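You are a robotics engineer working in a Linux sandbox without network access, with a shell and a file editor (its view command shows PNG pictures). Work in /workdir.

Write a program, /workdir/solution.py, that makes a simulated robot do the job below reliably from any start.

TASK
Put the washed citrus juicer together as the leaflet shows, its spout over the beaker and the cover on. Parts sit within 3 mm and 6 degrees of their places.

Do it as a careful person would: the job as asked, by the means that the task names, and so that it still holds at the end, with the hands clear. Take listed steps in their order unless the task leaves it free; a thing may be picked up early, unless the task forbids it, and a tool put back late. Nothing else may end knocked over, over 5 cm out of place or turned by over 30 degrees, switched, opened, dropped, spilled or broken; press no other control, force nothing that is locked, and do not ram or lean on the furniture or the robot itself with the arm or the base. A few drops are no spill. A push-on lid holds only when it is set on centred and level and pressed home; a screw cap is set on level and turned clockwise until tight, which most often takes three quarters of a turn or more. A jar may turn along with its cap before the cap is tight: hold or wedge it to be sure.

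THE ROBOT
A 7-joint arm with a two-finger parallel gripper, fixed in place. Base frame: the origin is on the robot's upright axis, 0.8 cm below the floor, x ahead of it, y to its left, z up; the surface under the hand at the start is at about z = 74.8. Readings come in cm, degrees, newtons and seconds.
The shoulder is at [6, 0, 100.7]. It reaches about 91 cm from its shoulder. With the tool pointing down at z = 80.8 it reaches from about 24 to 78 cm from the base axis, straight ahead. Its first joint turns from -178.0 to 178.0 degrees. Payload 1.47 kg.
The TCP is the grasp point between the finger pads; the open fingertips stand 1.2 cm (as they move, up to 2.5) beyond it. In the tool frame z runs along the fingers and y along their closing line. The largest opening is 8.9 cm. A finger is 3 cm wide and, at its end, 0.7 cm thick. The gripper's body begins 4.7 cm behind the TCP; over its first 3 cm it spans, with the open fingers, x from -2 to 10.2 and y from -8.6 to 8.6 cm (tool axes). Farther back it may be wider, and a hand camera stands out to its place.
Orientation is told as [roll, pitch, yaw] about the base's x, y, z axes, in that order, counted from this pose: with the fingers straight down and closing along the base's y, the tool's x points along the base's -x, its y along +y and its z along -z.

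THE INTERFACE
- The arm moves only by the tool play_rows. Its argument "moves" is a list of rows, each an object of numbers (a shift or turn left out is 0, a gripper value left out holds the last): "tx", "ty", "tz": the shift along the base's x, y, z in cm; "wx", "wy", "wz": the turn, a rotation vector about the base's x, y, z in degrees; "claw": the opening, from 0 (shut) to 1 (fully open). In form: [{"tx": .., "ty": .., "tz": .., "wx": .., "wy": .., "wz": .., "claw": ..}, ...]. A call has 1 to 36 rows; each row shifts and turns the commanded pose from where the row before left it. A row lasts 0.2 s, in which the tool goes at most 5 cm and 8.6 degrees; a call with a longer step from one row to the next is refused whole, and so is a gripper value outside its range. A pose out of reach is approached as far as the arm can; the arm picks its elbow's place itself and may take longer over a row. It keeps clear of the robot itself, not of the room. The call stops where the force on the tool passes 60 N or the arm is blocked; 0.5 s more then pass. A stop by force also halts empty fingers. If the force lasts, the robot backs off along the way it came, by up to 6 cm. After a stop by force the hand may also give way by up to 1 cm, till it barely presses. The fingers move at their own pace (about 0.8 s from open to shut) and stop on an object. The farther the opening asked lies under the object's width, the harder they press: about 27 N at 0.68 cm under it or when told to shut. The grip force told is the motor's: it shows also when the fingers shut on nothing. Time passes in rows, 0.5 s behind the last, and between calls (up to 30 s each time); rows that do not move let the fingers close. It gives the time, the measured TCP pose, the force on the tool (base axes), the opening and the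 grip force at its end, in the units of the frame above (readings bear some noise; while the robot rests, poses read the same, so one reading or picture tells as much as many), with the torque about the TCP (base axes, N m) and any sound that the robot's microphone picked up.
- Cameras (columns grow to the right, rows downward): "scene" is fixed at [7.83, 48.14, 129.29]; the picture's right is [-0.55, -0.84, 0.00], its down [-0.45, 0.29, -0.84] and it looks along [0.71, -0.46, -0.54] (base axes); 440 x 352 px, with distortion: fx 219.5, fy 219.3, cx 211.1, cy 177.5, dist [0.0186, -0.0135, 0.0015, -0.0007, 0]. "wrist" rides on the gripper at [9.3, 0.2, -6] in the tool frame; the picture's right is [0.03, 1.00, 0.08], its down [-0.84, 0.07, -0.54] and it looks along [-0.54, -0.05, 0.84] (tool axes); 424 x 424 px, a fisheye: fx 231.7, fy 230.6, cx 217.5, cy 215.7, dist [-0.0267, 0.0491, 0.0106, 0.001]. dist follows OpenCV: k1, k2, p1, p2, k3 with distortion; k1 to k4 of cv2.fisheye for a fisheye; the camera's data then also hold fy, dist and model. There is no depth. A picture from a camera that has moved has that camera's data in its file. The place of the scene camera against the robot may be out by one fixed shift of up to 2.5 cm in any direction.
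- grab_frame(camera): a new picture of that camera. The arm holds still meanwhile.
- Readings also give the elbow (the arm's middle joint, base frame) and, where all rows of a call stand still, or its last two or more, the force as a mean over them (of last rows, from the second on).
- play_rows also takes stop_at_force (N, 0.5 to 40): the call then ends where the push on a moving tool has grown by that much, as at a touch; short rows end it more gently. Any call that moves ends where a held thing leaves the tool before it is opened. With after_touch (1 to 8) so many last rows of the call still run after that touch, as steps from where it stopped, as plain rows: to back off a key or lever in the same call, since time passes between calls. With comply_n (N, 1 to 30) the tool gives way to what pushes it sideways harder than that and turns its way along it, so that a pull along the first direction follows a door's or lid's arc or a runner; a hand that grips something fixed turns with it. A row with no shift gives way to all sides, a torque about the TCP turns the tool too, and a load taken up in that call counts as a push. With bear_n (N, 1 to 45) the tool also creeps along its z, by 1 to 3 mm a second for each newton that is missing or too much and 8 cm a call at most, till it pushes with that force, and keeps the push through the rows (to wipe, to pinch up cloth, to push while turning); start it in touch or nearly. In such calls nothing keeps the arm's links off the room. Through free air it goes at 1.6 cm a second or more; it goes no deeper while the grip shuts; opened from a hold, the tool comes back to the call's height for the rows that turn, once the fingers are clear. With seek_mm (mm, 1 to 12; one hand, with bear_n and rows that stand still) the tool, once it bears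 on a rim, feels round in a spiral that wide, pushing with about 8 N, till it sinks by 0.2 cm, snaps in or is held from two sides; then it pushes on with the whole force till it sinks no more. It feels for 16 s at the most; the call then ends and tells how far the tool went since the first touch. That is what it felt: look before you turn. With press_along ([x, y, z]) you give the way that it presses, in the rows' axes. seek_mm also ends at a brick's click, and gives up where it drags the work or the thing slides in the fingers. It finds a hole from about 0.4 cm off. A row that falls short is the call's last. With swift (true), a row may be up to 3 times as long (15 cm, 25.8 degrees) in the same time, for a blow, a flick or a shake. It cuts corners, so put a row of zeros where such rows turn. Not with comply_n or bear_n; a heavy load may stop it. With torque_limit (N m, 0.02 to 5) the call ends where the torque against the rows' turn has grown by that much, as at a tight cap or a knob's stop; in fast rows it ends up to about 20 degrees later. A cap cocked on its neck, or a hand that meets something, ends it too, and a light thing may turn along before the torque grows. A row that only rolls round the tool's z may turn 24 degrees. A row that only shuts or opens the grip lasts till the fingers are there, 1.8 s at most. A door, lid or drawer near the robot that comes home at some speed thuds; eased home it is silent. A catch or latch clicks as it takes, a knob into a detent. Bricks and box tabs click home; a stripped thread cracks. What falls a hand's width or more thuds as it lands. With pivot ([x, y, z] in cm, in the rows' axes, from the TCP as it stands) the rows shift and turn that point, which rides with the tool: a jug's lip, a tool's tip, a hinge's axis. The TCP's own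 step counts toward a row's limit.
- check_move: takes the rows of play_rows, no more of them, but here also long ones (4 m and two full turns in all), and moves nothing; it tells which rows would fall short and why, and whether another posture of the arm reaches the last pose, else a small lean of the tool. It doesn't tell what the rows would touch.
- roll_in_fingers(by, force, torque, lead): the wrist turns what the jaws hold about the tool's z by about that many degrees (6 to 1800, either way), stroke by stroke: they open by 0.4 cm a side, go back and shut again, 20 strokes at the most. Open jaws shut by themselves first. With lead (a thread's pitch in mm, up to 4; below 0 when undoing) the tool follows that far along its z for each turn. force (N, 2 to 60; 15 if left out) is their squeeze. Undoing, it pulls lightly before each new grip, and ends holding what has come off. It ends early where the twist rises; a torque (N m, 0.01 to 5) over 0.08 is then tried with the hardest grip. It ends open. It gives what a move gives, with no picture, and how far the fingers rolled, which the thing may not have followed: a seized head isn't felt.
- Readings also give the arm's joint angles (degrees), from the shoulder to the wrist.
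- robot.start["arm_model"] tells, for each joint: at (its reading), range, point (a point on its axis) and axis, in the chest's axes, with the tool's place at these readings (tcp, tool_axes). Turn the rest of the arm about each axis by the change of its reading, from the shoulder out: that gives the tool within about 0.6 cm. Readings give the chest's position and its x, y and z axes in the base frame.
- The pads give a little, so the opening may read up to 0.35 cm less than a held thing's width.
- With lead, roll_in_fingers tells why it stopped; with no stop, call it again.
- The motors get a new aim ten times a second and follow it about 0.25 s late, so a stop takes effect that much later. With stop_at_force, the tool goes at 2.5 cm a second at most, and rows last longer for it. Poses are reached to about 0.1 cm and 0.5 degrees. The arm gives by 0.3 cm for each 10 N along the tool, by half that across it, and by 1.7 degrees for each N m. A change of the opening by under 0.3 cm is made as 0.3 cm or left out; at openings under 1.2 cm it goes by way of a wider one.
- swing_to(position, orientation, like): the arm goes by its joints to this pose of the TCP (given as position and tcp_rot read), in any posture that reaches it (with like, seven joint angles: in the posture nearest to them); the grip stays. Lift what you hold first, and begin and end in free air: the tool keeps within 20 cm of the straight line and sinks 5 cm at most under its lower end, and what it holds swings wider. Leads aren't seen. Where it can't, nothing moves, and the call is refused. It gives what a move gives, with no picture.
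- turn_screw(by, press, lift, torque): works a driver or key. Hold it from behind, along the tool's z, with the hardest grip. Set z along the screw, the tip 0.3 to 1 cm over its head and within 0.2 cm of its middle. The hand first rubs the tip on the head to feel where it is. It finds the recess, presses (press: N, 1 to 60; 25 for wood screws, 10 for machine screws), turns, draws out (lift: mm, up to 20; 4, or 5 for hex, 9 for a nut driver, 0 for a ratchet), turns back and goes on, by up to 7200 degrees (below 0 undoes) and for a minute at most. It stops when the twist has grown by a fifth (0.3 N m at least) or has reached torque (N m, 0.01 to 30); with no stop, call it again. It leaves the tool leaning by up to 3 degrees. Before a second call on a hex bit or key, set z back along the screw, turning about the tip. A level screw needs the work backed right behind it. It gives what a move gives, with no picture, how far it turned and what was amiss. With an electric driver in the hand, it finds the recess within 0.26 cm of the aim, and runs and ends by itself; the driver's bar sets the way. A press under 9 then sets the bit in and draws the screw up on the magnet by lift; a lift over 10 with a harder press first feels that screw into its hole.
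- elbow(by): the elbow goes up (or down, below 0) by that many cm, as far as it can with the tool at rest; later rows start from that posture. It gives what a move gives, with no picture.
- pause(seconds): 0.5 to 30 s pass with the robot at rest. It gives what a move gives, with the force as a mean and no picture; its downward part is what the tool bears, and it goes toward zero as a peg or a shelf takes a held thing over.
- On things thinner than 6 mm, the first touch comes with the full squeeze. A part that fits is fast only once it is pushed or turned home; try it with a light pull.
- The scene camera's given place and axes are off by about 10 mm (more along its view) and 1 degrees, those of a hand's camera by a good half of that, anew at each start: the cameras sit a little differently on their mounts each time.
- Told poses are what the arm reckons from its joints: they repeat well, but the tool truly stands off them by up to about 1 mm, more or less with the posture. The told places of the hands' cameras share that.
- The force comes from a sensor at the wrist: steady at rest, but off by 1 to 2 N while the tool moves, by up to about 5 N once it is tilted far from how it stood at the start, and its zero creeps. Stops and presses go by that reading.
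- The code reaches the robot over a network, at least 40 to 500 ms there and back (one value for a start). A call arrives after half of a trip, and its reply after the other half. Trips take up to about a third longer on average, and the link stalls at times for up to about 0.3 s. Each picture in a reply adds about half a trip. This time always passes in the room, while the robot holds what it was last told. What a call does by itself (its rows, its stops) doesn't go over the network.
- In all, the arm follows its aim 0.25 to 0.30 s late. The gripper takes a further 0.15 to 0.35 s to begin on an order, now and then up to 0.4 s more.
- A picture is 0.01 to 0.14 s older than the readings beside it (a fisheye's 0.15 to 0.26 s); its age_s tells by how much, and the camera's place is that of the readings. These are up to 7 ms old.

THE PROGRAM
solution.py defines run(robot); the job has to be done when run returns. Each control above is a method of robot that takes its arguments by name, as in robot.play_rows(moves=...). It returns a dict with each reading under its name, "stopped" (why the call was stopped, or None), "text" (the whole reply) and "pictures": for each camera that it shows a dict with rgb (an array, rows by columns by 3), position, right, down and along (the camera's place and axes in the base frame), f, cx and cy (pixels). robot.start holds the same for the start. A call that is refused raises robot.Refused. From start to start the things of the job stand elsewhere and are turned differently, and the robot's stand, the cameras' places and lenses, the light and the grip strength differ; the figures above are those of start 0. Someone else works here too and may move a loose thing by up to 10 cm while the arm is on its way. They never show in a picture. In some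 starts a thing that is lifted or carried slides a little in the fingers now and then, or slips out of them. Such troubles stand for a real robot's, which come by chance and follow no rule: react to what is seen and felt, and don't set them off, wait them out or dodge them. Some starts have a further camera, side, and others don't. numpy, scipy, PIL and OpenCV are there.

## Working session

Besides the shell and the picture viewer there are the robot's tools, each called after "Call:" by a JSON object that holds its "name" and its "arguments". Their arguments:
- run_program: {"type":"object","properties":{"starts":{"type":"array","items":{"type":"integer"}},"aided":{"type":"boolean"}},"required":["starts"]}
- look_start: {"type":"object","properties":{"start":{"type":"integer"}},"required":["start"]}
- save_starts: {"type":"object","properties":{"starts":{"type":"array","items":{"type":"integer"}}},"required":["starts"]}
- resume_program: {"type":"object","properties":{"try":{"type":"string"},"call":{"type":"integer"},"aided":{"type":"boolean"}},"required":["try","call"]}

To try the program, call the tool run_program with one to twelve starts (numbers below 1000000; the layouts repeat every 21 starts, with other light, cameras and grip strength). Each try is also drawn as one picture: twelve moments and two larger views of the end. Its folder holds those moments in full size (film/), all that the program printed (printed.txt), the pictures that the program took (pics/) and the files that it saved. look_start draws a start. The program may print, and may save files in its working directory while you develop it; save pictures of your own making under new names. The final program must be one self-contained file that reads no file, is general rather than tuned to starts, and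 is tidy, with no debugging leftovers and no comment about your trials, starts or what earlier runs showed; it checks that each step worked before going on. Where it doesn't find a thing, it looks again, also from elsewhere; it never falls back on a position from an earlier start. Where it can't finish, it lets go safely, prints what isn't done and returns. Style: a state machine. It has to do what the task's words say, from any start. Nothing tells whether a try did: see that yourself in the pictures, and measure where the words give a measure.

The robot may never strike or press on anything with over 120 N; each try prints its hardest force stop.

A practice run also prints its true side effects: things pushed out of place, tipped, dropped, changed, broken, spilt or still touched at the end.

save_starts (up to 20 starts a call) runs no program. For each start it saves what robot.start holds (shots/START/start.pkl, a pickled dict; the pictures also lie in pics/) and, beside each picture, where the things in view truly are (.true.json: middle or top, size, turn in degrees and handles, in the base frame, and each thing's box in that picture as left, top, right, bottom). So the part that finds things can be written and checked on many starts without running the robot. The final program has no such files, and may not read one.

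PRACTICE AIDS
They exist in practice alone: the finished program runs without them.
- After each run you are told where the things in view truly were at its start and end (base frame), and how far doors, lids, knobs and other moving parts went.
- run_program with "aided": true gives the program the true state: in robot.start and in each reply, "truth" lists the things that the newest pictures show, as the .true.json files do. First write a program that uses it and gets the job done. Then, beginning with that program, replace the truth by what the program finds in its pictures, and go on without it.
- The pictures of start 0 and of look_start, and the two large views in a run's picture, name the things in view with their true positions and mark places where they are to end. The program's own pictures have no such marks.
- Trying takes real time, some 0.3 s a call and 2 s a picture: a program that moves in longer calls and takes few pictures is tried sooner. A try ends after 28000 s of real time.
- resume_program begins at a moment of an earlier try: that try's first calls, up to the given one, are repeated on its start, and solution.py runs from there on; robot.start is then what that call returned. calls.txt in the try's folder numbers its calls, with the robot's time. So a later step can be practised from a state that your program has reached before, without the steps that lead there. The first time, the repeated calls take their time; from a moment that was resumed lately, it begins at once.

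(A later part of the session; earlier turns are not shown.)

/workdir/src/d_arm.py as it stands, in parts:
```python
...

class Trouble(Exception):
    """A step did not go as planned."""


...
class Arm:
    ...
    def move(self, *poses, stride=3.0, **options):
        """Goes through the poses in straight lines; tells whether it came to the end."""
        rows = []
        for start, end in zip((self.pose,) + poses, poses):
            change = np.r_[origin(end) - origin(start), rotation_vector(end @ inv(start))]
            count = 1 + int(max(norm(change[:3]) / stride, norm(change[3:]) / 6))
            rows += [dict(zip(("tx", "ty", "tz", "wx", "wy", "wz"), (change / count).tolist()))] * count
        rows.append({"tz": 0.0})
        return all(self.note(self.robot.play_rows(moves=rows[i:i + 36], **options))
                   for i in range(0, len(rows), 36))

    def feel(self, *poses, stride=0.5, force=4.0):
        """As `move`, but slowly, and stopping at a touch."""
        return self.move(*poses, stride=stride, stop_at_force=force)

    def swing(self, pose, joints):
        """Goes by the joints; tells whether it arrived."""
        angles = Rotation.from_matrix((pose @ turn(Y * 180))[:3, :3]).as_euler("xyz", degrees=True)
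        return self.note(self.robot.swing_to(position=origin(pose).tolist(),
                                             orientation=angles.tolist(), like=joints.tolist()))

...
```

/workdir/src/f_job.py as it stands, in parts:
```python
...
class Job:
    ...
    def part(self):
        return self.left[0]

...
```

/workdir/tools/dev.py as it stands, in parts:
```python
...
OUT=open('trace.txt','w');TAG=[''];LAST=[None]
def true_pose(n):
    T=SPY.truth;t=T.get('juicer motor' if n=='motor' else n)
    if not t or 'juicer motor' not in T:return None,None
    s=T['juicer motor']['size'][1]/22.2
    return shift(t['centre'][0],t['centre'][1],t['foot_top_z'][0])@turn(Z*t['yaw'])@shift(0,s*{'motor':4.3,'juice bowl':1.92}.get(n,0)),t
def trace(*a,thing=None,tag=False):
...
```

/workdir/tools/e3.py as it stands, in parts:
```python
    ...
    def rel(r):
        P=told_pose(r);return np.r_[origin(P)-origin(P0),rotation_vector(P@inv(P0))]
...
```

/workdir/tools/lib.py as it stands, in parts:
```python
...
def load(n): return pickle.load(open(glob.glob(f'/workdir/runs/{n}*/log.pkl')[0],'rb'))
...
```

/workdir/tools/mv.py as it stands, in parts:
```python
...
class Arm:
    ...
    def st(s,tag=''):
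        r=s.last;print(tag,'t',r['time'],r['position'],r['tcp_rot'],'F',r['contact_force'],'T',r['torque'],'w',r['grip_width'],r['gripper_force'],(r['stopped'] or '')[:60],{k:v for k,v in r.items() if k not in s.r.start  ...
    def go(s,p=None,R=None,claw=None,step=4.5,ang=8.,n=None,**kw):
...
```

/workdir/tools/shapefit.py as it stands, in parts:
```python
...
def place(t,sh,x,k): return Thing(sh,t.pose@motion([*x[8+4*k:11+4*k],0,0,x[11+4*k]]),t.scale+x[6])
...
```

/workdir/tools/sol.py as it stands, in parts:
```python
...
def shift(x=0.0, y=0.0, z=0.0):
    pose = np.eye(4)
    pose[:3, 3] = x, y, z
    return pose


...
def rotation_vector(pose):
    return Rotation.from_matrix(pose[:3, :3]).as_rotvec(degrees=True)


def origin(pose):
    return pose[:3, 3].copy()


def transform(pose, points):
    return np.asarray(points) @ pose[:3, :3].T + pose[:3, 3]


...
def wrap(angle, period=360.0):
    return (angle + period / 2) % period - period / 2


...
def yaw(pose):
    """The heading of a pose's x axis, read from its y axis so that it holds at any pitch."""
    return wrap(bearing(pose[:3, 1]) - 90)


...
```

```bash
cd /workdir && cat src/f_job.py; cat tools/dev.py tools/mk.sh tools/lib.py tools/sh.py
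```

```text
# ---------------------------------------------------------------------------------------------
# The parts, in the leaflet's order; measures at nominal size
# ---------------------------------------------------------------------------------------------

@dataclass
class Part:
    name: str
    base: str               # what it is lined up with
    seat: tuple             # y and z of its foot in the motor's frame
    entry: float            # how far above its seat it first meets what it fits
    period: float           # the turn after which it fits again; 0 if any turn fits
    width: float            # between the pads
    tips: float             # height of the fingertips above its foot
    pivot: float            # height at which tilted fingers cross its middle
    tilts: tuple = (0, 10, 20)
    headings: tuple = tuple(range(0, 360, 15))      # of the camera's side, in its frame
    wall: float = 0.0       # radius of the wall, if it is pinched by that
    sink: float = 0.0       # how far it has to slide down by itself, beyond the fingers' reach

    def grasps(self, scale):
        """The tool's poses in the part's frame, each with its tilt."""
        for tilt, heading, side in product(self.tilts, self.headings, {self.wall, -self.wall}):
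            slant = np.radians(tilt)
            depth = ((self.pivot - self.tips) * scale - 1.45 * np.sin(slant)) / np.cos(slant)
            yield (turn(Z * heading) @ shift(0, side * scale, self.pivot * scale) @ tool_axes(0, tilt)
                   @ shift(z=depth - fingertip(self.width * scale))), tilt

    def opening(self, scale):
        return min(FULL_OPENING, round(self.width * scale + 2, 1))


PARTS = [
    Part("drip pan", "motor", (-11.17, 0.67), 0.65, 90, 7.7, 0.72, 1.8, headings=(0, 90, 180, 270)),
    Part("drip grid", "drip pan", (-11.17, 0.95), 1.45, 180, 7.0, 1.6, 3.0, headings=(90, 270)),
    Part("juice beaker", "motor", (-11.17, 1.86), 1.8, 0, 5.2, 3.8, 5.5, (0, 10, 20, 30)),
    Part("drive shaft", "motor", (0, 9.85), 1.4, 60, 0.95, 5.2, 6.5, (0, 10, 20, 30)),
    Part("juice bowl", "motor", (0, 9.87), 1.4, 360, 0.3, 2.7, 3.9, (0, 10, 20, 30, 40), wall=5.9),
    Part("pulp strainer", "juice bowl", (0, 11.2), 3.6, 0, 0.3, 0.9, 1.4, wall=5.45, sink=2.9),
    Part("small reamer", "drive shaft", (0, 14.77), 1.8, 60, 3.57, 0.22, 2.5),
    Part("large reamer", "small reamer", (0, 14.73), 2.0, 0, 5.43, 0.22, 2.5),
    Part("dust cover", "juice bowl", (0, 14.2), 0.7, 0, 2.28, 6.65, 8.4, (0, 10, 20, 30, 40)),
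]
SEATS = {"motor": (0, 0), **{part.name: part.seat for part in PARTS}}


# ---------------------------------------------------------------------------------------------
# The job
# ---------------------------------------------------------------------------------------------

NOMINAL_TABLE = 74.5        # only a first guess for the search, which fits the height
TROUBLES_ALLOWED = 6        # for each part


class Job:
    """The state machine.  Each state is a method that returns the next one, or None at the end."""

    def __init__(self, robot):
        self.robot, self.arm = robot, Arm(robot)
        self.bench = Bench(self.arm, robot.start)
        self.troubles = 0
        self.motor_views = []
        self.grasp = self.spin = None

    def run(self):
        state = self.find_motor
        while state:
            trace("STATE", state.__name__, self.part.name if self.left else "", tag=True)  # DEV
            try:
                state = state()
            except (Trouble, self.robot.Refused) as trouble:
                print(f"{state.__name__}: {trouble}")
                trace("TROUBLE", trouble)  # DEV
                self.troubles += 1
                state = self.recover if self.troubles <= TROUBLES_ALLOWED else None
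        if self.left:
            print("Not done: " + ", ".join(part.name for part in self.left))
        else:
            print("The juicer is put together.")

    @property
    def left(self):
        return [part for part in PARTS if part.name not in self.bench.seated]

    @property
    def part(self):
        return self.left[0]

    @property
    def scale(self):
        return self.bench.motor.scale

    def seat(self, spin):
        """Where the part in turn belongs."""
        motor, base = self.bench.motor, self.bench.things[self.part.base]
        off_centre = origin(base.pose) - transform(motor.frame, (0, *SEATS[self.part.base]))
        return (shift(*off_centre[:2]) @ motor.pose @ shift(0, *np.multiply(self.part.seat, self.scale))
                @ turn(Z * spin))

    def best_spin(self, grasp):
        """The least awkward of the turns at which the part fits, with its awkwardness."""
        part = self.part

        def awkwardness(spin):
            thing = Thing(SHAPES[part.name], shift(z=part.sink * self.scale + 0.2) @ self.seat(spin), self.scale)
            return self.bench.awkwardness(thing.pose @ grasp, part.opening(self.scale), thing, part.name)

        return min((awkwardness(spin), spin) for spin in range(0, 360, part.period or 30))

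    # States: finding things

    def find_motor(self):
        bench, pictures = self.bench, self.robot.start["pictures"]
        views = [View(pictures["scene"]), View(pictures["wrist"], self.arm.hand)]
        score, motor = max((bench.search_motor(view, NOMINAL_TABLE, 1.03) for view in views), key=lambda match: match[0])
        bench.things["motor"] = motor
        return self.calibrate_camera

    def calibrate_camera(self):
        bench = self.bench
        views = [bench.look_at(bench.motor.middle, *vantage)
                 for vantage in ((125, 0, 26), (0, 5, 32), (-125, 0, 24))]
        mount = rough_mount(views)
        for view in views:
            view.set_mount(mount)
        motor = home_in(bench.motor, views, 4.5, 0.5, turns=np.arange(0, 360, 10), rise=2)
        motor, mount = calibrate(motor, views, mount, (10, 7, 5, 4, 3, 2, 2, 2))
        trace("calibrate", mount, [round(support(motor, [view]), 2) for view in views], thing=("motor", motor))  # DEV
        if min(support(motor, [view]) for view in views) < 0.7:
            bench.things["motor"] = bench.search_motor(views[-1], NOMINAL_TABLE, 1.03)[1]
            return self.calibrate_camera
        bench.things["motor"], bench.mount, self.motor_views = motor, mount, views
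        return self.survey

    def survey(self):
        bench = self.bench
        azimuth = bearing(bench.kinematics.outward(origin(bench.motor.pose)))
        foot = np.r_[bench.kinematics.shoulder[:2], bench.table + 2]
        places = [foot + 65 * direction(azimuth + side) for side in (27, -27)]
        sights = [bench.look_over(place) for place in places]
        views = self.motor_views + [view for view in sum(sights, []) if support(bench.motor, [view]) > 0.5]
        bench.things["motor"], bench.mount = calibrate(bench.motor, views, bench.mount, (3, 2, 2, 2))
        trace("calibrate", bench.mount, len(views), bench.motor.scale, thing=("motor", bench.motor))  # DEV
        for view in sum(sights, []):
            view.set_mount(bench.mount)
        for part in sorted(self.left, key=lambda part: -SHAPES[part.name].girth):
            found = [(thing, views) for place, views in zip(places, sights)
                     if (thing := bench.search(part.name, views, place, 26))]
            if found:
                bench.things[part.name] = max(found, key=lambda match: support(*match, bench.others()))[0]
        bench.explored = np.vstack([thing.corners for thing in bench.others()] + [foot])
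        return self.approach

    def find_part(self):
        bench, name = self.bench, self.part.name
        place = origin(bench.things[name].pose)
        place[2] = bench.table + 2
        views = bench.look_over(place)
        thing = bench.search(name, views, place, 26)
        if not thing:
            self.troubles += 3
            raise Trouble(f"the {name} is not to be seen")
        bench.things[name] = thing
        return self.approach

    # States: one part

    def approach(self):
        bench, part = self.bench, self.part
        thing, opening = bench.things[part.name], part.opening(self.scale)
        picks = sorted(((bench.awkwardness(thing.pose @ grasp, opening, thing, part.name) + 0.08 * tilt, grasp)
                        for grasp, tilt in part.grasps(self.scale)), key=lambda pick: pick[0])
        cost, self.grasp = min(((cost + self.best_spin(grasp)[0], grasp) for cost, grasp in picks[:40]),
                               key=lambda plan: plan[0])
        trace("plan", round(cost, 1), "tilt", round(180 - lean(self.grasp)))  # DEV
        if np.isinf(cost):
            raise Trouble(f"there is no way to take the {part.name}")
        bench.travel(thing.pose @ self.grasp)
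        if not bench.confirm(part.name, [bench.look()]):
            raise Trouble(f"the {part.name} is not where it was")
        self.arm.open_to(opening)
        return self.take

    def take(self):
        arm, bench, part = self.arm, self.bench, self.part
        above = (SHAPES[part.name].height - part.tips) * self.scale + 1
        bench.descend(shift(z=above) @ bench.things[part.name].pose @ self.grasp)
        for _ in range(2):
            if not bench.confirm(part.name, [bench.look()]):
                raise Trouble(f"the {part.name} is not where it was")
            if not arm.feel(bench.things[part.name].pose @ self.grasp):
                raise Trouble(f"the hand met something at the {part.name}")
        thing = bench.things[part.name]
        if part.name == "drive shaft":
            thing = self.square_to_flats(thing)
        arm.open_to(part.width * self.scale - 0.7)
        if arm.squeeze < 5 or not -0.3 < arm.opening - part.width * self.scale < 0.6:
            raise Trouble(f"the fingers did not close on the {part.name}")
        hold = inv(arm.pose) @ thing.pose
        hold[1, 3] = inv(self.grasp)[1, 3]
        bench.load = bench.things.pop(part.name).at(hold)
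        self.width = arm.opening
        self.watch_load(bench.look())
        return self.carry

    def square_to_flats(self, shaft):
        """Gauges the shaft's hexagon from three sides, and turns the fingers onto two flats."""
        arm, start, widths = self.arm, self.arm.pose, []
        probes, flats = np.array([0, 20, -20]), span(30, 0.5)
        for angle in probes:
            if angle and not arm.feel(about(origin(shaft.pose), turn(Z * angle)) @ start):
                raise Trouble("the hand met something at the drive shaft")
            arm.open_to(0.3)
            widths.append(arm.opening)
            arm.open_to(2.5)
        expected = (SHAFT_FLATS * self.scale / np.cos(np.pi / 6)
                    * np.cos(np.radians(30 - abs(wrap(probes - flats[:, None], 60)))))
        angle = flats[(expected - widths).std(axis=1).argmin()]
        if not arm.feel(about(origin(shaft.pose), turn(Z * angle)) @ start):
            raise Trouble("the hand met something at the drive shaft")
        shaft = shaft.at(shift(*origin(shaft.pose)) @ turn(Z * bearing(arm.pose[:3, 1])))
        trace("flats", widths, angle, thing=("drive shaft", shaft))  # DEV
        return shaft

    def watch_load(self, view):
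        arm, bench, part = self.arm, self.bench, self.part
        if arm.opening < self.width - 0.35:
            raise Trouble(f"the {part.name} slipped out of the fingers")
        pads = arm.pose @ shift(z=fingertip(arm.opening) - 0.5)
        seen = fit(bench.held, [view], [0.5, 0.2, 0.5, 0, 5, 0], bench.others(), True, pads, (8, 5, 3, 2, 2))
        change = inv(pads) @ seen.pose @ inv(bench.held.pose) @ pads
        trace("load", round(support(bench.held, [view], bench.others(), True), 2), round(support(seen, [view], bench.others(), True), 2), origin(change), rotation_vector(change), thing=(part.name, bench.held))  # DEV

    def carry(self):
        arm, bench, part = self.arm, self.bench, self.part
        bench.rise()
        self.watch_load(bench.look())
        self.spin = self.best_spin(inv(bench.load.pose))[1]
        bench.travel(self.seat(self.spin) @ inv(bench.load.pose))
        view = bench.look()
        self.watch_load(view)
        bench.confirm(part.base, [view])
        bench.descend(shift(z=part.entry * self.scale + 0.8) @ self.seat(self.spin) @ inv(bench.load.pose))
        return self.fit_in

    def fit_in(self):
        arm, bench, part = self.arm, self.bench, self.part
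        view = bench.look()
        self.watch_load(view)
        turns = (0, 15, -15, 30) if part.name == "small reamer" else (0,)
        offsets = [(0, 0, 0)] + [0.17 * direction(a) for a in (90, 270, 0, 180)] + [0.26 * direction(a) for a in (45, 135, 225, 315)]
        for offset, angle in product(offsets, turns):
            home = self.seat(self.spin) @ shift(*offset) @ turn(Z * angle) @ inv(bench.load.pose)
            clear = home[2, 3] + part.entry * self.scale + 0.35
            arm.move(shift(z=clear - arm.pose[2, 3]) @ arm.pose, shift(z=clear - home[2, 3]) @ home, stride=0.5)
            arm.feel(shift(z=part.sink * self.scale - 0.8) @ home, stride=0.15)
            gap = arm.pose[2, 3] - home[2, 3] - part.sink * self.scale
            trace("gap", round(gap, 2), offset, angle, thing=(part.name, bench.held))  # DEV
            if arm.opening < self.width - 0.35:
                raise Trouble(f"the {part.name} slipped out of the fingers")
            if gap < (0.3 if part.name not in ("drip grid", "juice beaker", "dust cover") else 0.9):
                return self.let_go
        self.troubles += 10
        raise Trouble(f"the {part.name} does not go home")

    def let_go(self):
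        arm, bench, part = self.arm, self.bench, self.part
        arm.open_to(part.opening(self.scale))
        bench.things[part.name], bench.load = bench.held, None
        bench.seated.append(part.name)
        bench.rise()
        arm.open_to(FULL_OPENING)
        view = bench.look()
        thing = bench.things[part.name]
        if part.sink:
            thing = bench.things[part.name] = thing.at(shift(z=self.bench.table + part.seat[1] * self.scale - thing.foot) @ thing.pose)
        trace("placed", part.name, round(support(thing, [view], bench.others(part.name), True), 2), thing=(part.name, thing))  # DEV
        self.troubles = 0
        return self.approach if self.left else None

    def recover(self):
        bench = self.bench
        bench.look()
        if bench.load:
            bench.things[self.part.name], bench.load = bench.held, None
        self.arm.open_to(max(self.arm.opening, self.part.opening(self.scale)))
        bench.rise()
        self.arm.open_to(FULL_OPENING)
        return self.find_part


def run(robot):
    Job(robot).run()


# ---- development only ----
import pickle, time, traceback
np.set_printoptions(suppress=True,precision=2,linewidth=200,legacy='1.25')
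OUT=open('trace.txt','w');TAG=[''];LAST=[None]
def true_pose(n):
    T=SPY.truth;t=T.get('juicer motor' if n=='motor' else n)
    if not t or 'juicer motor' not in T:return None,None
    s=T['juicer motor']['size'][1]/22.2
    return shift(t['centre'][0],t['centre'][1],t['foot_top_z'][0])@turn(Z*t['yaw'])@shift(0,s*{'motor':4.3,'juice bowl':1.92}.get(n,0)),t
def trace(*a,thing=None,tag=False):
    if tag:TAG[0]=' '.join(a[1:])
    if thing and thing[1]:
        n,th=thing;P,t=true_pose(n)
        if SPY.log:SPY.log[-1].setdefault('est',[]).append((a[0],n,th.pose))
        if P is not None:
            per={'drive shaft':60,'small reamer':60}.get(n,th.shape.period)
            d=origin(th.pose)-origin(P)
            a+=('| err',d,'tool',(d@JOB.arm.pose[:3,:3])[:2],'yaw %.1f'%(wrap(yaw(th.pose)-yaw(P),per) if per else 0),'tilt %.0f/%s'%(lean(th.pose),t['tilt']))
        else:a+=('| at',origin(th.pose),'yaw %.1f lean %.1f'%(yaw(th.pose),lean(th.pose)))
    print(*a,file=OUT,flush=True)
class Spy:
    def __init__(s,r):
        s._r=r;s.start=r.start;s.Refused=r.Refused;s.log=[];s.truth={};s.n=0;s._u(r.start)
    def _u(s,r):
        if 'position' in r:s.last=r
        for x in r.get('truth') or []: s.truth[x['name']]=x
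        for c,p in (r.get('pictures') or {}).items():
            e=dict(tag='%d %s'%(s.n,TAG[0]),cam=c,pic=p,pos=s.last['position'],rot=s.last['tcp_rot'],grip=s.last['grip_width'],truth=dict(s.truth))
            if s.n:
                b=JOB.bench;e.update(mount=b.mount,things={n:(t.pose,t.scale) for n,t in b.things.items()},seated=list(b.seated),load=b.load.pose if b.load else None)
            s.log.append(e)
        return r
    def __getattr__(s,k):
        def f(**kw):
            s.n+=1;r=s._u(getattr(s._r,k)(**kw))
            if k=='grab_frame':trace('      #%d pic %d'%(s.n,len(s.log)-1))
            elif k!='check_move':
                x={a:b for a,b in r.items() if a not in s.start and 'joints allow' not in a and 'stop' not in a and 'mean' not in a}
                if k!='pause' or x:trace('      #%d %s t%.0f'%(s.n,k[:5],r['time']),r['position'],r['tcp_rot'],'F',r['contact_force'],'w',r['grip_width'],r['gripper_force'],'q',[round(x) for x in r['joint angles']],(r['stopped'] or '')[:70],x or '')
            return r
        return f
def run(robot):
    global SPY,JOB
    SPY=Spy(robot)
    try:JOB=Job(SPY);JOB.run()
    finally:
        pickle.dump(SPY.log,open('log.pkl','wb'));trace('calls',SPY.n,'pics',len(SPY.log),'cpu',time.process_time())
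cd /workdir; cat src/[a-z]_*.py tools/dev.py > solution.py; python -m py_compile solution.py
import sys,pickle,json,glob,time
sys.path.insert(0,'/workdir/tools')
src=''.join(open(f).read() for f in sorted(glob.glob('/workdir/src/[a-z]_*.py')))
open('/workdir/tools/sol.py','w').write(src.rstrip()+'\n')
from sol import *
np.set_printoptions(suppress=True,precision=2,linewidth=200)
def tcp(pos,rot):
    T=shift(*pos);T[:3,:3]=Rotation.from_euler('xyz',rot,degrees=True).as_matrix()@np.diag([-1.,1,-1]);return T
def true_thing(t,s):
    n=t['name'].replace('juicer ','');sh=SHAPES[n]
    T=shift(t['centre'][0],t['centre'][1],t['foot_top_z'][0])@turn(Z*t['yaw'])@shift(0,s*{'motor':4.3,'juice bowl':1.92}.get(n,0))
    return Thing(sh,T,s)
def mkview(e,mount=np.zeros(6)):
    return View(e['pic'],Thing(hand_shape(round(e['grip'],2)),tcp(e['pos'],e['rot'])) if e['cam']=='wrist' else None,mount)
def load(n): return pickle.load(open(glob.glob(f'/workdir/runs/{n}*/log.pkl')[0],'rb'))
def overlay(v,things,sc=1.5,others=(),aloft=False,text='',g=.7,crop=None,N=None):
    im=(255*(v.rgb[:,:,::-1]/255.)**g).astype(np.uint8)
    o=np.zeros(2);size=(int(im.shape[1]*sc),int(im.shape[0]*sc))
    if crop is not None:
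        uv=v.project(crop.corners);lo=np.maximum(uv.min(0),0);hi=np.minimum(uv.max(0),424);w=max((hi-lo).max()*1.25,40);o=(lo+hi)/2-w/2;sc=N/w;size=(N,N)
    im=cv2.warpAffine(im,np.array([[sc,0,-o[0]*sc],[0,sc,-o[1]*sc]]),size,flags=cv2.INTER_CUBIC)
    for t in things:
        for e in find_edges(t,[v],3,[x for x in others if x is not t],aloft):
            for p,w,off in zip((v.project(transform(t.frame,e.points))-o)*sc,e.strength,e.offsets):
                cv2.circle(im,(int(round(p[0])),int(round(p[1]))),1 if sc>1.2 else 0,(0,255,0) if w>.5 and abs(off)<1.3 else (0,0,255),-1)
    if v.hand: im=im[::-1,::-1].copy()
    cv2.putText(im,text,(4,16),0,.5,(0,255,255),1);return im
def sheet(ims,nc,fn='/workdir/v/a.png'):
    ims=list(ims);h=max(i.shape[0] for i in ims);w=max(i.shape[1] for i in ims)
    ims=[cv2.copyMakeBorder(i,0,h-i.shape[0],0,w-i.shape[1],0) for i in ims]
    while len(ims)%nc: ims.append(ims[0]*0)
    cv2.imwrite(fn,np.vstack([np.hstack(ims[i:i+nc]) for i in range(0,len(ims),nc)]))
def shot(s):
    d=pickle.load(open(f'/workdir/shots/{s}/start.pkl','rb'))
    T={t['name']:t for c in d['pictures'] for t in json.load(open(f'/workdir/shots/{s}/pics/000_{c}.true.json'))['things']}
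    sc=T['juicer motor']['size'][1]/22.2
    return d,{n.replace('juicer ',''):true_thing(t,sc) for n,t in T.items() if n.replace('juicer ','') in SHAPES}
def truths(e):
    T=e['truth'];sc=T['juicer motor']['size'][1]/22.2
    return {n.replace('juicer ',''):true_thing(t,sc) for n,t in T.items() if n.replace('juicer ','') in SHAPES}
def logs(n): return {int(f.split('start')[1].split('/')[0]):pickle.load(open(f,'rb')) for f in sorted(glob.glob(f'/workdir/runs/{n}*/log.pkl'),key=lambda f:int(f.split('start')[1].split('/')[0]))}
def trace(*a,**k): pass
import sol;sol.trace=trace
def known(e):
    T={n:Thing(SHAPES[n],*a) for n,a in e.get('things',{}).items()}
    if T:
        for k,n,p in e.get('est',[]):
            if k!='search':T[n]=Thing(SHAPES[n],p,T['motor'].scale)
        if e['load'] is not None:
            n=[p.name for p in PARTS if p.name not in e['seated']][0];T[n]=Thing(SHAPES[n],tcp(e['pos'],e['rot'])@e['load'],T['motor'].scale)
    return T
"""sh.py RUN_start N ncols idx[:name[:raw]] ..."""
from lib import *
ims=[];L=None;N=int(sys.argv[1]);nc=int(sys.argv[2])
for a in sys.argv[3:]:
    if '_' in a and a[0].isdigit() and ':' not in a: r,s=a.split('_');L=pickle.load(open(f'/workdir/runs/{r}_start{s}/log.pkl','rb'));continue
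    p=a.split(':');e=L[int(p[0])];v=mkview(e,e.get('mount',np.zeros(6)));T=known(e)
    c=[t for n,t in T.items() if len(p)>1 and p[1] and p[1] in n]
    ims.append(overlay(v,[] if len(p)>2 else (c or list(T.values())),N/424,list(T.values()),True,p[0]+' '+e['tag'],g=float(p[2]) if len(p)>2 and p[2] else .7,crop=c[0] if c else None,N=N))
sheet(ims,nc)
```

```bash
cd /workdir && ls; ls runs | tail -30; cat tools/e3.py; sed -n 1,200p runs/014_start2/trace.txt | cut -c1-230 | head -150
```

```text
__pycache__
pics
runs
shots
solution.py
src
start0
tools
v
002_start1
003_start0
004_start0
005_start0
006_start0
007_start0
008_start3
009_start3
010_start3
011_start3
013_start1
013_start10
013_start11
013_start12
013_start13
013_start15
013_start16
013_start2
013_start4
013_start5
013_start7
013_start8
014_start1
014_start2
014_start4
015_start2
np.set_printoptions(suppress=True,precision=2,linewidth=200)
def run(robot):
    r=robot.pause(seconds=.5);P0=told_pose(r);cmd=np.zeros(6)
    def rel(r):
        P=told_pose(r);return np.r_[origin(P)-origin(P0),rotation_vector(P@inv(P0))]
    def go(d,n=1,**k):
        nonlocal cmd
        d=np.r_[d,np.zeros(6)][:6];cmd=cmd+d
        r=robot.play_rows(moves=[dict(zip(("tx","ty","tz","wx","wy","wz"),(d/n).tolist()))]*n,**k);a=rel(r)
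        b=rel(robot.pause(seconds=.5))
        print('cmd',cmd,'err',b-cmd,'late',a-b);return b
    go([0,0,1]);go([0,0,0]);go([0,0,0])
    for i in range(5):go([.05,0,0])
    for i in range(5):go([-.05,0,0])
    for i in range(4):go([0,.05,0])
    for i in range(4):go([0,-.05,0])
    for i in range(2):go([0,0,-.5]);go([0,0,.5])
    for i in range(2):go([0,0,-.5],3,stop_at_force=4);go([0,0,.5],3,stop_at_force=4)
    go([0,0,-1.2],3)
    r=robot.play_rows(moves=[dict(tz=-.1)]*20,stop_at_force=3);print(rel(r),r['text'])
    r=robot.play_rows(moves=[dict(tz=0)]*3,bear_n=6,seek_mm=4);print(rel(r),r['text'])
    r=robot.grab_frame(camera='wrist');print([t for t in r['truth'] if 'drip' in t['name']])
STATE find_motor drip pan
STATE calibrate_camera drip pan
      #1 swing t6 [57.1, -3.84, 100.0] [-0.1, -0.2, -62.2] F [0.3, -0.1, 0.0] w 8.87 0.0 q [-10, 7, 7, 103, -1, 70, -121]  
      #3 pic 2
      #4 swing t11 [62.87, -6.79, 105.82] [0.0, 5.0, 173.0] F [0.1, 0.0, -0.1] w 8.87 0.0 q [-4, 15, -4, 85, 1, 76, 0]  
      #6 pic 3
      #7 swing t16 [57.49, -8.61, 98.27] [0.0, 0.0, 47.8] F [0.1, -0.1, -0.2] w 8.87 0.0 q [-5, 9, -4, 103, 1, 68, 122]  
      #9 pic 4
calibrate [ 0.33  0.13 -0.17 -0.32  0.01 -0.54] [0.93, 0.93, 0.94] | err [-0.01 -0.    0.18] tool [0.01 0.01] yaw -0.3 tilt 0/0
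STATE survey drip pan
      #10 swing t21 [64.92, 14.84, 102.21] [0.1, 0.0, 69.5] F [-0.1, 0.0, 0.2] w 8.87 0.1 q [14, 28, 0, 71, 0, 82, 125]  
      #12 pic 5
      #13 swing t25 [70.18, 18.83, 100.89] [-0.1, 5.1, 129.6] F [0.0, -0.2, 0.0] w 8.87 0.1 q [18, 43, 1, 48, -6, 86, 69]  
      #15 pic 6
      #16 swing t28 [60.29, 19.83, 100.23] [0.2, 31.8, -160.1] F [0.3, 0.4, -0.1] w 8.87 0.0 q [19, 1, 1, 123, -1, 24, 1]  
      #18 pic 7
      #19 swing t33 [58.67, -29.44, 102.19] [0.0, 0.3, -84.4] F [0.1, 0.0, -0.1] w 8.87 0.1 q [-29, 26, 0, 73, 0, 81, -125]  
      #21 pic 8
      #22 swing t37 [63.04, -33.81, 100.87] [-0.3, 4.9, -144.1] F [0.1, -0.3, 0.1] w 8.87 0.2 q [-31, 42, -2, 51, 6, 86, -69]  
      #24 pic 9
      #25 swing t40 [53.96, -32.27, 100.18] [-0.1, 32.2, 145.7] F [-0.3, 0.5, -0.3] w 8.87 0.0 q [-32, 1, -2, 124, 0, 24, 0]  
      #27 pic 10
calibrate [ 0.34  0.14 -0.17 -0.3   0.11 -0.47] 8 1.0446958463807303 | err [-0.01 -0.01  0.05] tool [0.02 0.01] yaw -0.4 tilt 0/0
search dust cover [0.68 0.21 0.22 0.22] | err [ 0.05 -0.04 -0.05] tool [ 0.03 -0.  ] yaw 0.0 tilt 0/0
search dust cover [0.31 0.37 0.25 0.21] | err [  6.8  -73.45   0.03] tool [39.67 57.01] yaw 0.0 tilt 0/0
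search juice bowl [0.18 0.19 0.27 0.13] | err [-9.25 81.7   0.02] tool [-45.28 -62.46] yaw -74.5 tilt 0/0
search juice bowl [0.92 0.31 0.31 0.3 ] | err [-0.03  0.01  0.01] tool [-0.02  0.01] yaw -51.9 tilt 0/0
search pulp strainer [0.07 0.08 0.06 0.17] | err [23.68 90.21  0.04] tool [-26.21 -87.97] yaw 0.0 tilt 0/0
search pulp strainer [0.94 0.18 0.13 0.13] | err [-0.05  0.09  0.  ] tool [-0.08 -0.05] yaw 0.0 tilt 0/0
search drip pan [0.94 0.34 0.45 0.29] | err [0.03 0.   0.01] tool [ 0.02 -0.02] yaw 0.3 tilt 0/0
search drip pan [0.   0.42 0.4  0.31] | err [ -9.6  -57.84  -0.13] tool [20.67 53.28] yaw -32.8 tilt 0/0
search drip grid [0.96 0.12 0.76 0.25] | err [-0.06  0.05 -0.04] tool [-0.09 -0.01] yaw -0.1 tilt 0/0
search drip grid [0.33 0.32 0.32 0.25] | err [ 23.54 -58.37  -0.05] tool [44.21 35.14] yaw 64.3 tilt 0/0
search large reamer [0.91 0.25 0.13 0.15] | err [-0.03 -0.01  0.07] tool [0.02 0.03] yaw 0.0 tilt 0/0
search large reamer [0.14 0.2  0.11 0.11] | err [ 17.51 -69.59   0.04] tool [45.35 47.81] yaw 0.0 tilt 0/0
search juice beaker [0.22 0.15 0.28 0.24] | err [28.19 30.83  0.04] tool [  5.16 -41.33] yaw 0.0 tilt 0/0
search juice beaker [0.62 0.28 0.24 0.26] | err [-0.02 -0.02  0.04] tool [0.02 0.03] yaw 0.0 tilt 0/0
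search small reamer [0.28 0.26 0.29 0.28] | err [-1.47 70.76  0.05] tool [-34.61 -57.77] yaw -7.0 tilt 0/0
search small reamer [0.76 0.45 0.31 0.34] | err [-0.09  0.04  0.14] tool [-0.01  0.02] yaw -7.0 tilt 0/0
search drive shaft [0.   0.   0.   0.08] | err [ 9.65 60.49  0.05] tool [-21.94 -55.5 ] yaw 1.0 tilt 0/0
search drive shaft [0.81 0.   0.42 0.41] | err [ 0.03 -0.02  0.05] tool [ 0.06 -0.  ] yaw 1.0 tilt 0/0
STATE approach drip pan
plan 6.4 tilt 0
      #28 swing t59 [57.85, 28.04, 91.71] [0.1, 0.1, 118.3] F [-0.1, -0.3, 0.1] w 8.87 0.0 q [28, 25, 0, 91, 0, 63, 90]  
      #30 pic 11
confirm drip pan 0.83 [0.04 0.05 0.  ] | err [0.07 0.05 0.01] tool [-0.01 -0.08] yaw 0.6 tilt 0/0
      #31 play_ t62 [57.9, 27.97, 91.73] [0.0, 0.1, 118.3] F [-0.1, -0.3, 0.1] w 8.87 0.1 q [28, 25, 0, 91, 0, 63, 90]  
STATE take drip pan
      #32 play_ t69 [57.92, 28.08, 79.14] [0.0, 0.1, 118.3] F [0.3, -0.1, 0.1] w 8.87 0.0 q [28, 35, 0, 98, 0, 47, 90]  
      #34 pic 12
confirm drip pan 0.73 [ 0.01 -0.03  0.  ] | err [0.08 0.02 0.01] tool [ 0.02 -0.08] yaw 0.1 tilt 0/0
      #35 play_ t72 [58.0, 28.01, 77.21] [0.0, 0.1, 118.3] F [-0.2, -0.1, 0.1] w 8.87 0.1 q [28, 37, 0, 98, 0, 45, 90]  
      #37 pic 13
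confirm drip pan 0.62 [-0.05  0.    0.  ] | err [0.03 0.02 0.01] tool [ 0.   -0.04] yaw 0.4 tilt 0/0
      #38 play_ t74 [57.92, 28.04, 77.16] [-0.2, -0.4, 118.8] F [-0.3, 0.0, 0.3] w 8.87 0.1 q [28, 37, 0, 99, 0, 44, 89]  
      #39 play_ t76 [57.91, 28.02, 77.16] [-0.2, -0.4, 118.6] F [0.1, 0.0, 0.2] w 8.09 22.4 q [28, 37, 0, 99, 0, 44, 89]  
      #41 pic 14
load 0.66 0.77 [ 0.   -0.04  0.02] [ 0.  -1.1 -0. ] | err [0.03 0.01 0.01] tool [ 0.01 -0.04] yaw -0.6 tilt 0/0
STATE carry drip pan
      #42 play_ t80 [57.9, 28.02, 91.75] [-0.2, -0.4, 118.6] F [0.2, 0.0, -0.3] w 8.09 22.3 q [28, 25, 0, 92, 0, 63, 90]  
      #44 pic 15
load 0.66 0.8 [-0.04  0.03  0.1 ] [ 0.   -1.63 -0.  ] | err [ 0.01  0.01 -0.02] tool [-0.   -0.02] yaw -0.7 tilt 0/0
      #45 swing t85 [70.04, -9.54, 91.78] [0.1, -0.4, 165.6] F [0.6, 0.1, -0.3] w 8.09 21.9 q [-8, 39, 0, 70, 0, 71, 6]  
      #47 pic 16
load 0.57 0.72 [ 0.07  0.03 -0.04] [ 0.   -0.82 -0.  ] | err [-0.05 -0.05  0.04] tool [-0.03  0.06] yaw -0.6 tilt 0/0
confirm motor 0.84 [0.03 0.06 0.  ] | err [0.02 0.05 0.05] tool [ 0.01 -0.05] yaw -0.6 tilt 0/0
      #48 play_ t93 [70.01, -9.61, 78.84] [-0.4, -0.5, 165.7] F [-0.1, 0.1, -0.1] w 8.09 22.0 q [-8, 47, 0, 79, 1, 55, 5]  
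STATE fit_in drip pan
      #50 pic 17
load 0.29 0.76 [-0.07  0.02 -0.18] [-0.   -0.12 -0.  ] | err [-0.07  0.    0.01] tool [-0.06  0.01] yaw -0.5 tilt 0/0
      #51 play_ t96 [70.02, -9.7, 78.53] [-0.4, -0.5, 165.7] F [0.0, 0.3, 0.3] w 8.09 22.5 q [-8, 47, 0, 79, 1, 55, 5]  
      #52 play_ t99 [70.07, -9.62, 77.52] [-0.2, -0.4, 165.6] F [-0.2, 0.0, 0.6] w 8.09 22.1 q [-8, 48, 0, 79, 1, 54, 5] stopped in row 11: the force on the tool changed by as much as was ask 
gap 0.02 (0, 0, 0) 0 | err [-0.11 -0.02 -0.03] tool [-0.11  0.04] yaw -0.6 tilt 0/0
STATE let_go drip pan
      #53 play_ t100 [70.08, -9.62, 77.52] [-0.2, -0.4, 165.6] F [0.0, 0.1, 0.2] w 8.87 0.1 q [-8, 48, 0, 79, 1, 54, 5]  
      #54 play_ t103 [69.99, -9.61, 91.78] [-0.2, -0.4, 165.6] F [0.2, 0.0, 0.5] w 8.87 0.0 q [-8, 39, -1, 70, 1, 71, 6]  
      #55 play_ t104 [69.98, -9.61, 91.73] [-0.2, -0.4, 165.6] F [-0.1, 0.1, 0.3] w 8.87 0.1 q [-8, 39, -1, 70, 1, 71, 6]  
      #57 pic 18
placed drip pan 0.0 | err [-0.1  -0.02 -0.03] tool [-0.1   0.04] yaw -0.6 tilt 0/0
STATE approach drip grid
plan 5.4 tilt 0
      #58 swing t108 [56.33, 14.6, 91.76] [0.1, 0.1, 121.9] F [0.3, 0.0, 0.3] w 8.87 0.0 q [18, 13, -1, 109, 0, 58, 74]  
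      #60 pic 19
confirm drip grid 0.94 [-0.02  0.01  0.  ] | err [-0.08  0.06 -0.04] tool [-0.1   0.04] yaw -0.1 tilt 0/0
      #61 play_ t110 [56.33, 14.61, 91.77] [0.1, 0.1, 121.9] F [0.3, -0.1, 0.3] w 8.87 0.0 q [18, 13, -1, 109, 0, 58, 74]  
STATE take drip grid
      #62 play_ t116 [56.36, 14.68, 80.2] [0.1, 0.1, 122.0] F [0.2, 0.2, 0.5] w 8.87 0.2 q [18, 23, -1, 115, 1, 41, 74]  
      #64 pic 20
confirm drip grid 0.93 [-0.02  0.02  0.  ] | err [-0.1   0.09 -0.04] tool [-0.13  0.04] yaw -0.1 tilt 0/0
      #65 play_ t120 [56.29, 14.67, 78.28] [-0.1, -0.4, 122.0] F [0.0, 0.0, 0.4] w 8.87 0.0 q [17, 26, -1, 116, 1, 39, 73]  
      #67 pic 21
confirm drip grid 0.92 [-0.01  0.03  0.  ] | err [-0.11  0.11 -0.04] tool [-0.15  0.04] yaw -0.1 tilt 0/0
      #68 play_ t122 [56.31, 14.68, 78.3] [0.1, 0.1, 121.9] F [0.5, 0.2, 0.4] w 8.87 0.0 q [18, 26, -1, 116, 1, 39, 74]  
      #69 play_ t124 [56.3, 14.67, 78.31] [0.1, 0.1, 121.9] F [0.2, 0.1, 0.5] w 7.28 19.9 q [18, 26, -1, 116, 1, 39, 74]  
      #71 pic 22
load 0.91 0.95 [ 0.07  0.   -0.08] [-0.   -0.24  0.  ] | err [-0.13  0.11 -0.04] tool [-0.16  0.05] yaw -0.1 tilt 0/0
STATE carry drip grid
      #72 play_ t128 [56.28, 14.72, 92.73] [0.1, 0.1, 121.9] F [0.6, 0.2, -0.6] w 7.28 19.3 q [18, 12, -2, 108, 0, 60, 74]  
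      #74 pic 23
load 0.67 0.75 [ 0.11  0.02 -0.1 ] [-0.   -0.26  0.  ] | err [-0.07  0.15 -0.06] tool [-0.17 -0.02] yaw -0.1 tilt 0/0
      #75 swing t131 [70.17, -9.68, 92.72] [0.3, 0.1, 165.2] F [0.4, 0.1, -0.6] w 7.28 19.0 q [-9, 38, 0, 69, -1, 72, 7]  
      #77 pic 24
load 0.57 0.73 [ 0.18 -0.01 -0.12] [-0.    0.06 -0.  ] | err [-0.18 -0.06 -0.04] tool [-0.16  0.1 ] yaw 0.1 tilt 0/0
confirm drip pan 0.0 [0. 0. 0.] | err [-0.1  -0.02 -0.03] tool [-0.1   0.04] yaw -0.6 tilt 0/0
      #78 play_ t139 [70.15, -9.57, 81.17] [0.0, 0.2, 165.5] F [0.2, 0.1, -0.8] w 7.28 19.3 q [-9, 44, 0, 79, 0, 57, 6]  
STATE fit_in drip grid
      #80 pic 25
load 0.54 0.79 [ 0.19 -0.02 -0.11] [ 0.   -0.45 -0.  ] | err [-0.17  0.04 -0.06] tool [-0.18  0.01] yaw 0.5 tilt 0/0
      #81 play_ t142 [70.11, -9.71, 80.85] [0.0, 0.2, 165.4] F [0.3, 0.3, -0.6] w 7.28 19.4 q [-9, 44, 0, 79, 0, 56, 6]  
      #82 play_ t144 [70.13, -9.69, 80.43] [-0.2, 0.4, 165.4] F [-0.6, 0.3, 0.8] w 7.28 19.1 q [-9, 45, 0, 79, 0, 56, 6] stopped in row 6: the force on the tool changed by as much as was aske 
gap 1.44 (0, 0, 0) 0 | err [-0.19  0.03 -0.02] tool [-0.19  0.02] yaw 0.4 tilt 0/1
      #83 play_ t145 [69.92, -9.54, 80.83] [0.4, -0.1, 165.4] F [0.2, 0.1, -0.9] w 7.28 19.1 q [-8, 44, 0, 79, -1, 57, 7]  
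      #84 play_ t147 [69.91, -9.56, 80.32] [0.4, -0.1, 165.4] F [0.3, -0.1, -0.6] w 7.28 19.4 q [-8, 45, 0, 79, -1, 56, 7] stopped in row 6: the force on the tool changed by as much as was aske 
gap 1.33 [0.   0.17 0.  ] 0 | err [-0.15 -0.07  0.07] tool [-0.13  0.11] yaw 0.4 tilt 0/2
      #85 play_ t148 [70.33, -9.65, 80.94] [-0.1, -0.2, 165.4] F [0.3, 0.1, -0.9] w 7.28 18.6 q [-9, 45, 0, 77, 0, 58, 6]  
      #86 play_ t150 [70.38, -9.65, 80.52] [-0.1, 0.2, 165.4] F [0.0, 0.2, 0.6] w 7.28 18.8 q [-9, 45, 0, 78, 0, 56, 6] stopped in row 7: the force on the tool changed by as much as was aske 
gap 1.53 [-0.   -0.17  0.  ] 0 | err [-0.15 -0.04 -0.03] tool [-0.14  0.07] yaw 0.4 tilt 0/1
      #87 play_ t152 [70.11, -9.42, 80.85] [-0.1, 0.2, 165.4] F [0.1, -0.1, -0.9] w 7.28 19.2 q [-9, 44, 0, 79, 0, 56, 6]  
      #88 play_ t154 [70.18, -9.51, 80.5] [0.1, 0.1, 165.1] F [0.9, 0.2, 0.7] w 7.28 19.0 q [-8, 45, 0, 79, 0, 56, 7] stopped in row 6: the force on the tool changed by as much as was aske 
gap 1.51 [0.17 0.   0.  ] 0 | err [-0.16 -0.01 -0.05] tool [-0.16  0.05] yaw 0.1 tilt 0/1
      #89 play_ t155 [70.04, -9.71, 80.81] [0.2, 0.0, 165.1] F [0.4, 0.3, -0.9] w 7.28 19.3 q [-9, 45, 0, 79, 0, 57, 6]  
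      #90 play_ t157 [70.14, -9.69, 80.48] [0.3, 0.1, 165.1] F [-0.1, 0.1, 1.2] w 7.28 18.8 q [-9, 45, 0, 79, 0, 56, 7] stopped in row 6: the force on the tool changed by as much as was aske 
gap 1.49 [-0.17  0.    0.  ] 0 | err [-0.21  0.    0.03] tool [-0.2   0.05] yaw 0.1 tilt 0/1
      #91 play_ t158 [69.91, -9.42, 80.88] [0.2, 0.0, 165.6] F [0.4, 0.1, -0.5] w 7.28 19.1 q [-8, 44, 0, 79, 0, 57, 6]  
      #92 play_ t160 [69.97, -9.43, 80.3] [0.2, -0.2, 165.6] F [0.4, -0.4, -0.5] w 7.28 19.0 q [-8, 45, 0, 79, 0, 56, 6] stopped in row 7: the force on the tool changed by as much as was aske 
gap 1.31 [0.18 0.18 0.  ] 0 | err [-0.19 -0.03  0.05] tool [-0.18  0.07] yaw -0.4 tilt 0/2
      #93 play_ t162 [69.94, -9.77, 80.96] [0.1, 0.4, 165.1] F [0.5, 0.1, -0.5] w 7.28 19.2 q [-9, 44, 0, 80, 0, 56, 6]  
      #94 play_ t164 [69.97, -9.75, 80.47] [0.3, 0.7, 165.1] F [0.1, 0.2, 0.8] w 7.28 19.2 q [-8, 44, 0, 80, 0, 55, 7] stopped in row 6: the force on the tool changed by as much as was aske 
gap 1.48 [-0.18  0.18  0.  ] 0 | err [-0.14  0.03  0.02] tool [-0.14  0.  ] yaw 0.1 tilt 1/1
      #95 play_ t165 [70.21, -9.88, 80.88] [-0.4, -0.6, 165.5] F [0.1, -0.2, -0.5] w 7.28 19.5 q [-9, 45, 0, 77, 0, 58, 6]  
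      #96 play_ t167 [70.23, -9.88, 80.55] [-0.2, -0.1, 165.5] F [0.2, 0.1, 0.5] w 7.28 19.6 q [-9, 45, 0, 78, 0, 57, 6] stopped in row 6: the force on the tool changed by as much as was aske 
gap 1.56 [-0.18 -0.18  0.  ] 0 | err [-0.22 -0.05  0.  ] tool [-0.2   0.11] yaw -0.5 tilt 0/2
      #97 play_ t168 [70.29, -9.45, 80.88] [0.3, 0.0, 165.1] F [0.4, 0.1, -0.8] w 7.28 19.5 q [-8, 45, 0, 78, 0, 57, 7]  
      #98 play_ t170 [70.38, -9.5, 80.46] [0.0, 0.3, 165.1] F [0.3, 0.0, 0.4] w 7.28 19.3 q [-8, 45, 0, 78, 0, 56, 7] stopped in row 6: the force on the tool changed by as much as was aske 
gap 1.47 [ 0.18 -0.18  0.  ] 0 | err [-0.15  0.01 -0.09] tool [-0.15  0.03] yaw 0.1 tilt 0/1
TROUBLE the drip grid does not go home
calls 98 pics 26 cpu 17.86081992
```

View /workdir/start0/pics/000_scene.png

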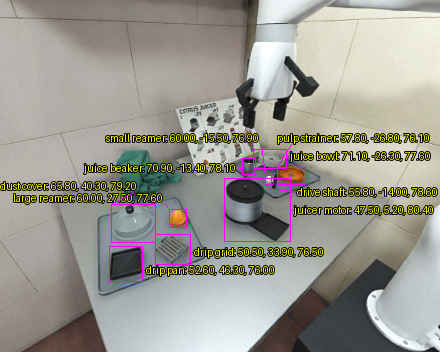

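View /workdir/start0/pics/000_wrist.png

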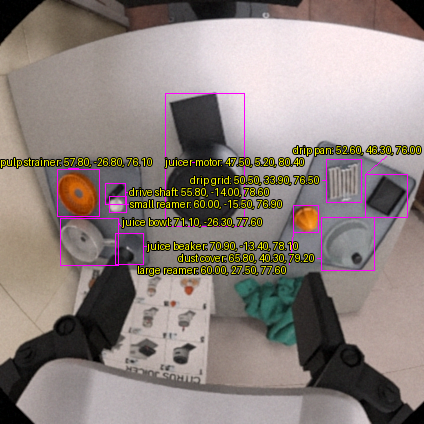

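```bash
cd /workdir && python - <<'E'
import re
p='src/d_arm.py';s=open(p).read()
s=s.replace('''            change = np.r_[origin(end) - origin(start), rotation_vector(end @ inv(start))]
''','''            twist = rotation_vector(end @ inv(start))
            change = np.r_[origin(end) - origin(start), twist * (norm(twist) > FINEST_TURN)]
''')
s=s.replace('''class Trouble(Exception):''','''FINEST_TURN = 0.7           # the arm cannot make smaller turns, and they unsettle its position


class Trouble(Exception):''')
s=s.replace('''    def swing(self, pose, joints):''','''    def settle(self, pose, point=np.zeros(3)):
        """As `feel`, then corrects the position until this point of the tool is in its place."""
        arrived = self.feel(pose)
        for _ in range(3):
            error = transform(pose, point) - transform(self.pose, point)
            if not arrived or norm(error) < 0.05:
                break
            arrived = self.feel(shift(*error) @ self.pose)
        return arrived

    def swing(self, pose, joints):''')
open(p,'w').write(s)
p='src/f_job.py';s=open(p).read()
s=s.replace('''            arm.move(shift(z=clear - arm.pose[2, 3]) @ arm.pose, shift(z=clear - home[2, 3]) @ home, stride=0.5)
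            arm.feel(shift(z=part.sink * self.scale - 0.8) @ home, stride=0.15)
''','''            if arm.pose[2, 3] < clear:
                arm.move(shift(z=clear - arm.pose[2, 3]) @ arm.pose, stride=0.5)
            arm.settle(shift(z=clear - home[2, 3]) @ home, origin(bench.load.pose))
            arm.feel(shift(z=home[2, 3] + part.sink * self.scale - 0.8 - arm.pose[2, 3]) @ arm.pose, stride=0.15)
''')
s=s.replace('''thing=(part.name, bench.held))  # DEV
            if arm.opening''','''thing=(part.name, bench.held), rel=part)  # DEV
            if arm.opening''')
s=s.replace('''thing=(part.name, thing))  # DEV
        self.troubles = 0''','''thing=(part.name, thing), rel=part)  # DEV
        self.troubles = 0''')
s=s.replace("(-11.17, 0.95), 1.45","(-11.17, 1.05), 1.4").replace("(-11.17, 1.86), 1.8","(-11.17, 1.95), 1.8")
s=s.replace("if not arm.feel(bench.things[part.name].pose @ self.grasp):","if not arm.settle(bench.things[part.name].pose @ self.grasp):")
open(p,'w').write(s)
p='tools/dev.py';s=open(p).read()
s=s.replace("def trace(*a,thing=None,tag=False):","def trace(*a,thing=None,tag=False,rel=None):")
s=s.replace("    print(*a,file=OUT,flush=True)\nclass","""    if rel and true_pose(rel.name)[0] is not None:
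        M,t=true_pose('motor');P=inv(M)@true_pose(rel.name)[0];sc=t['size'][1]/22.2
        a+=('| TRUE rel',origin(P)/sc,'yaw %.1f'%wrap(yaw(P),rel.period or 360))
    print(*a,file=OUT,flush=True)
class""")
s=s.replace("'F',r['contact_force'],","'F',r['contact_force'],'T',r['torque'],")
s=s.replace("(r['stopped'] or '')[:70]","(r['stopped'] or '').replace('the force on the tool changed by as much as was asked','TOUCH')[:60]")
open(p,'w').write(s)
E
sh tools/mk.sh
```

```text
(no output)
```

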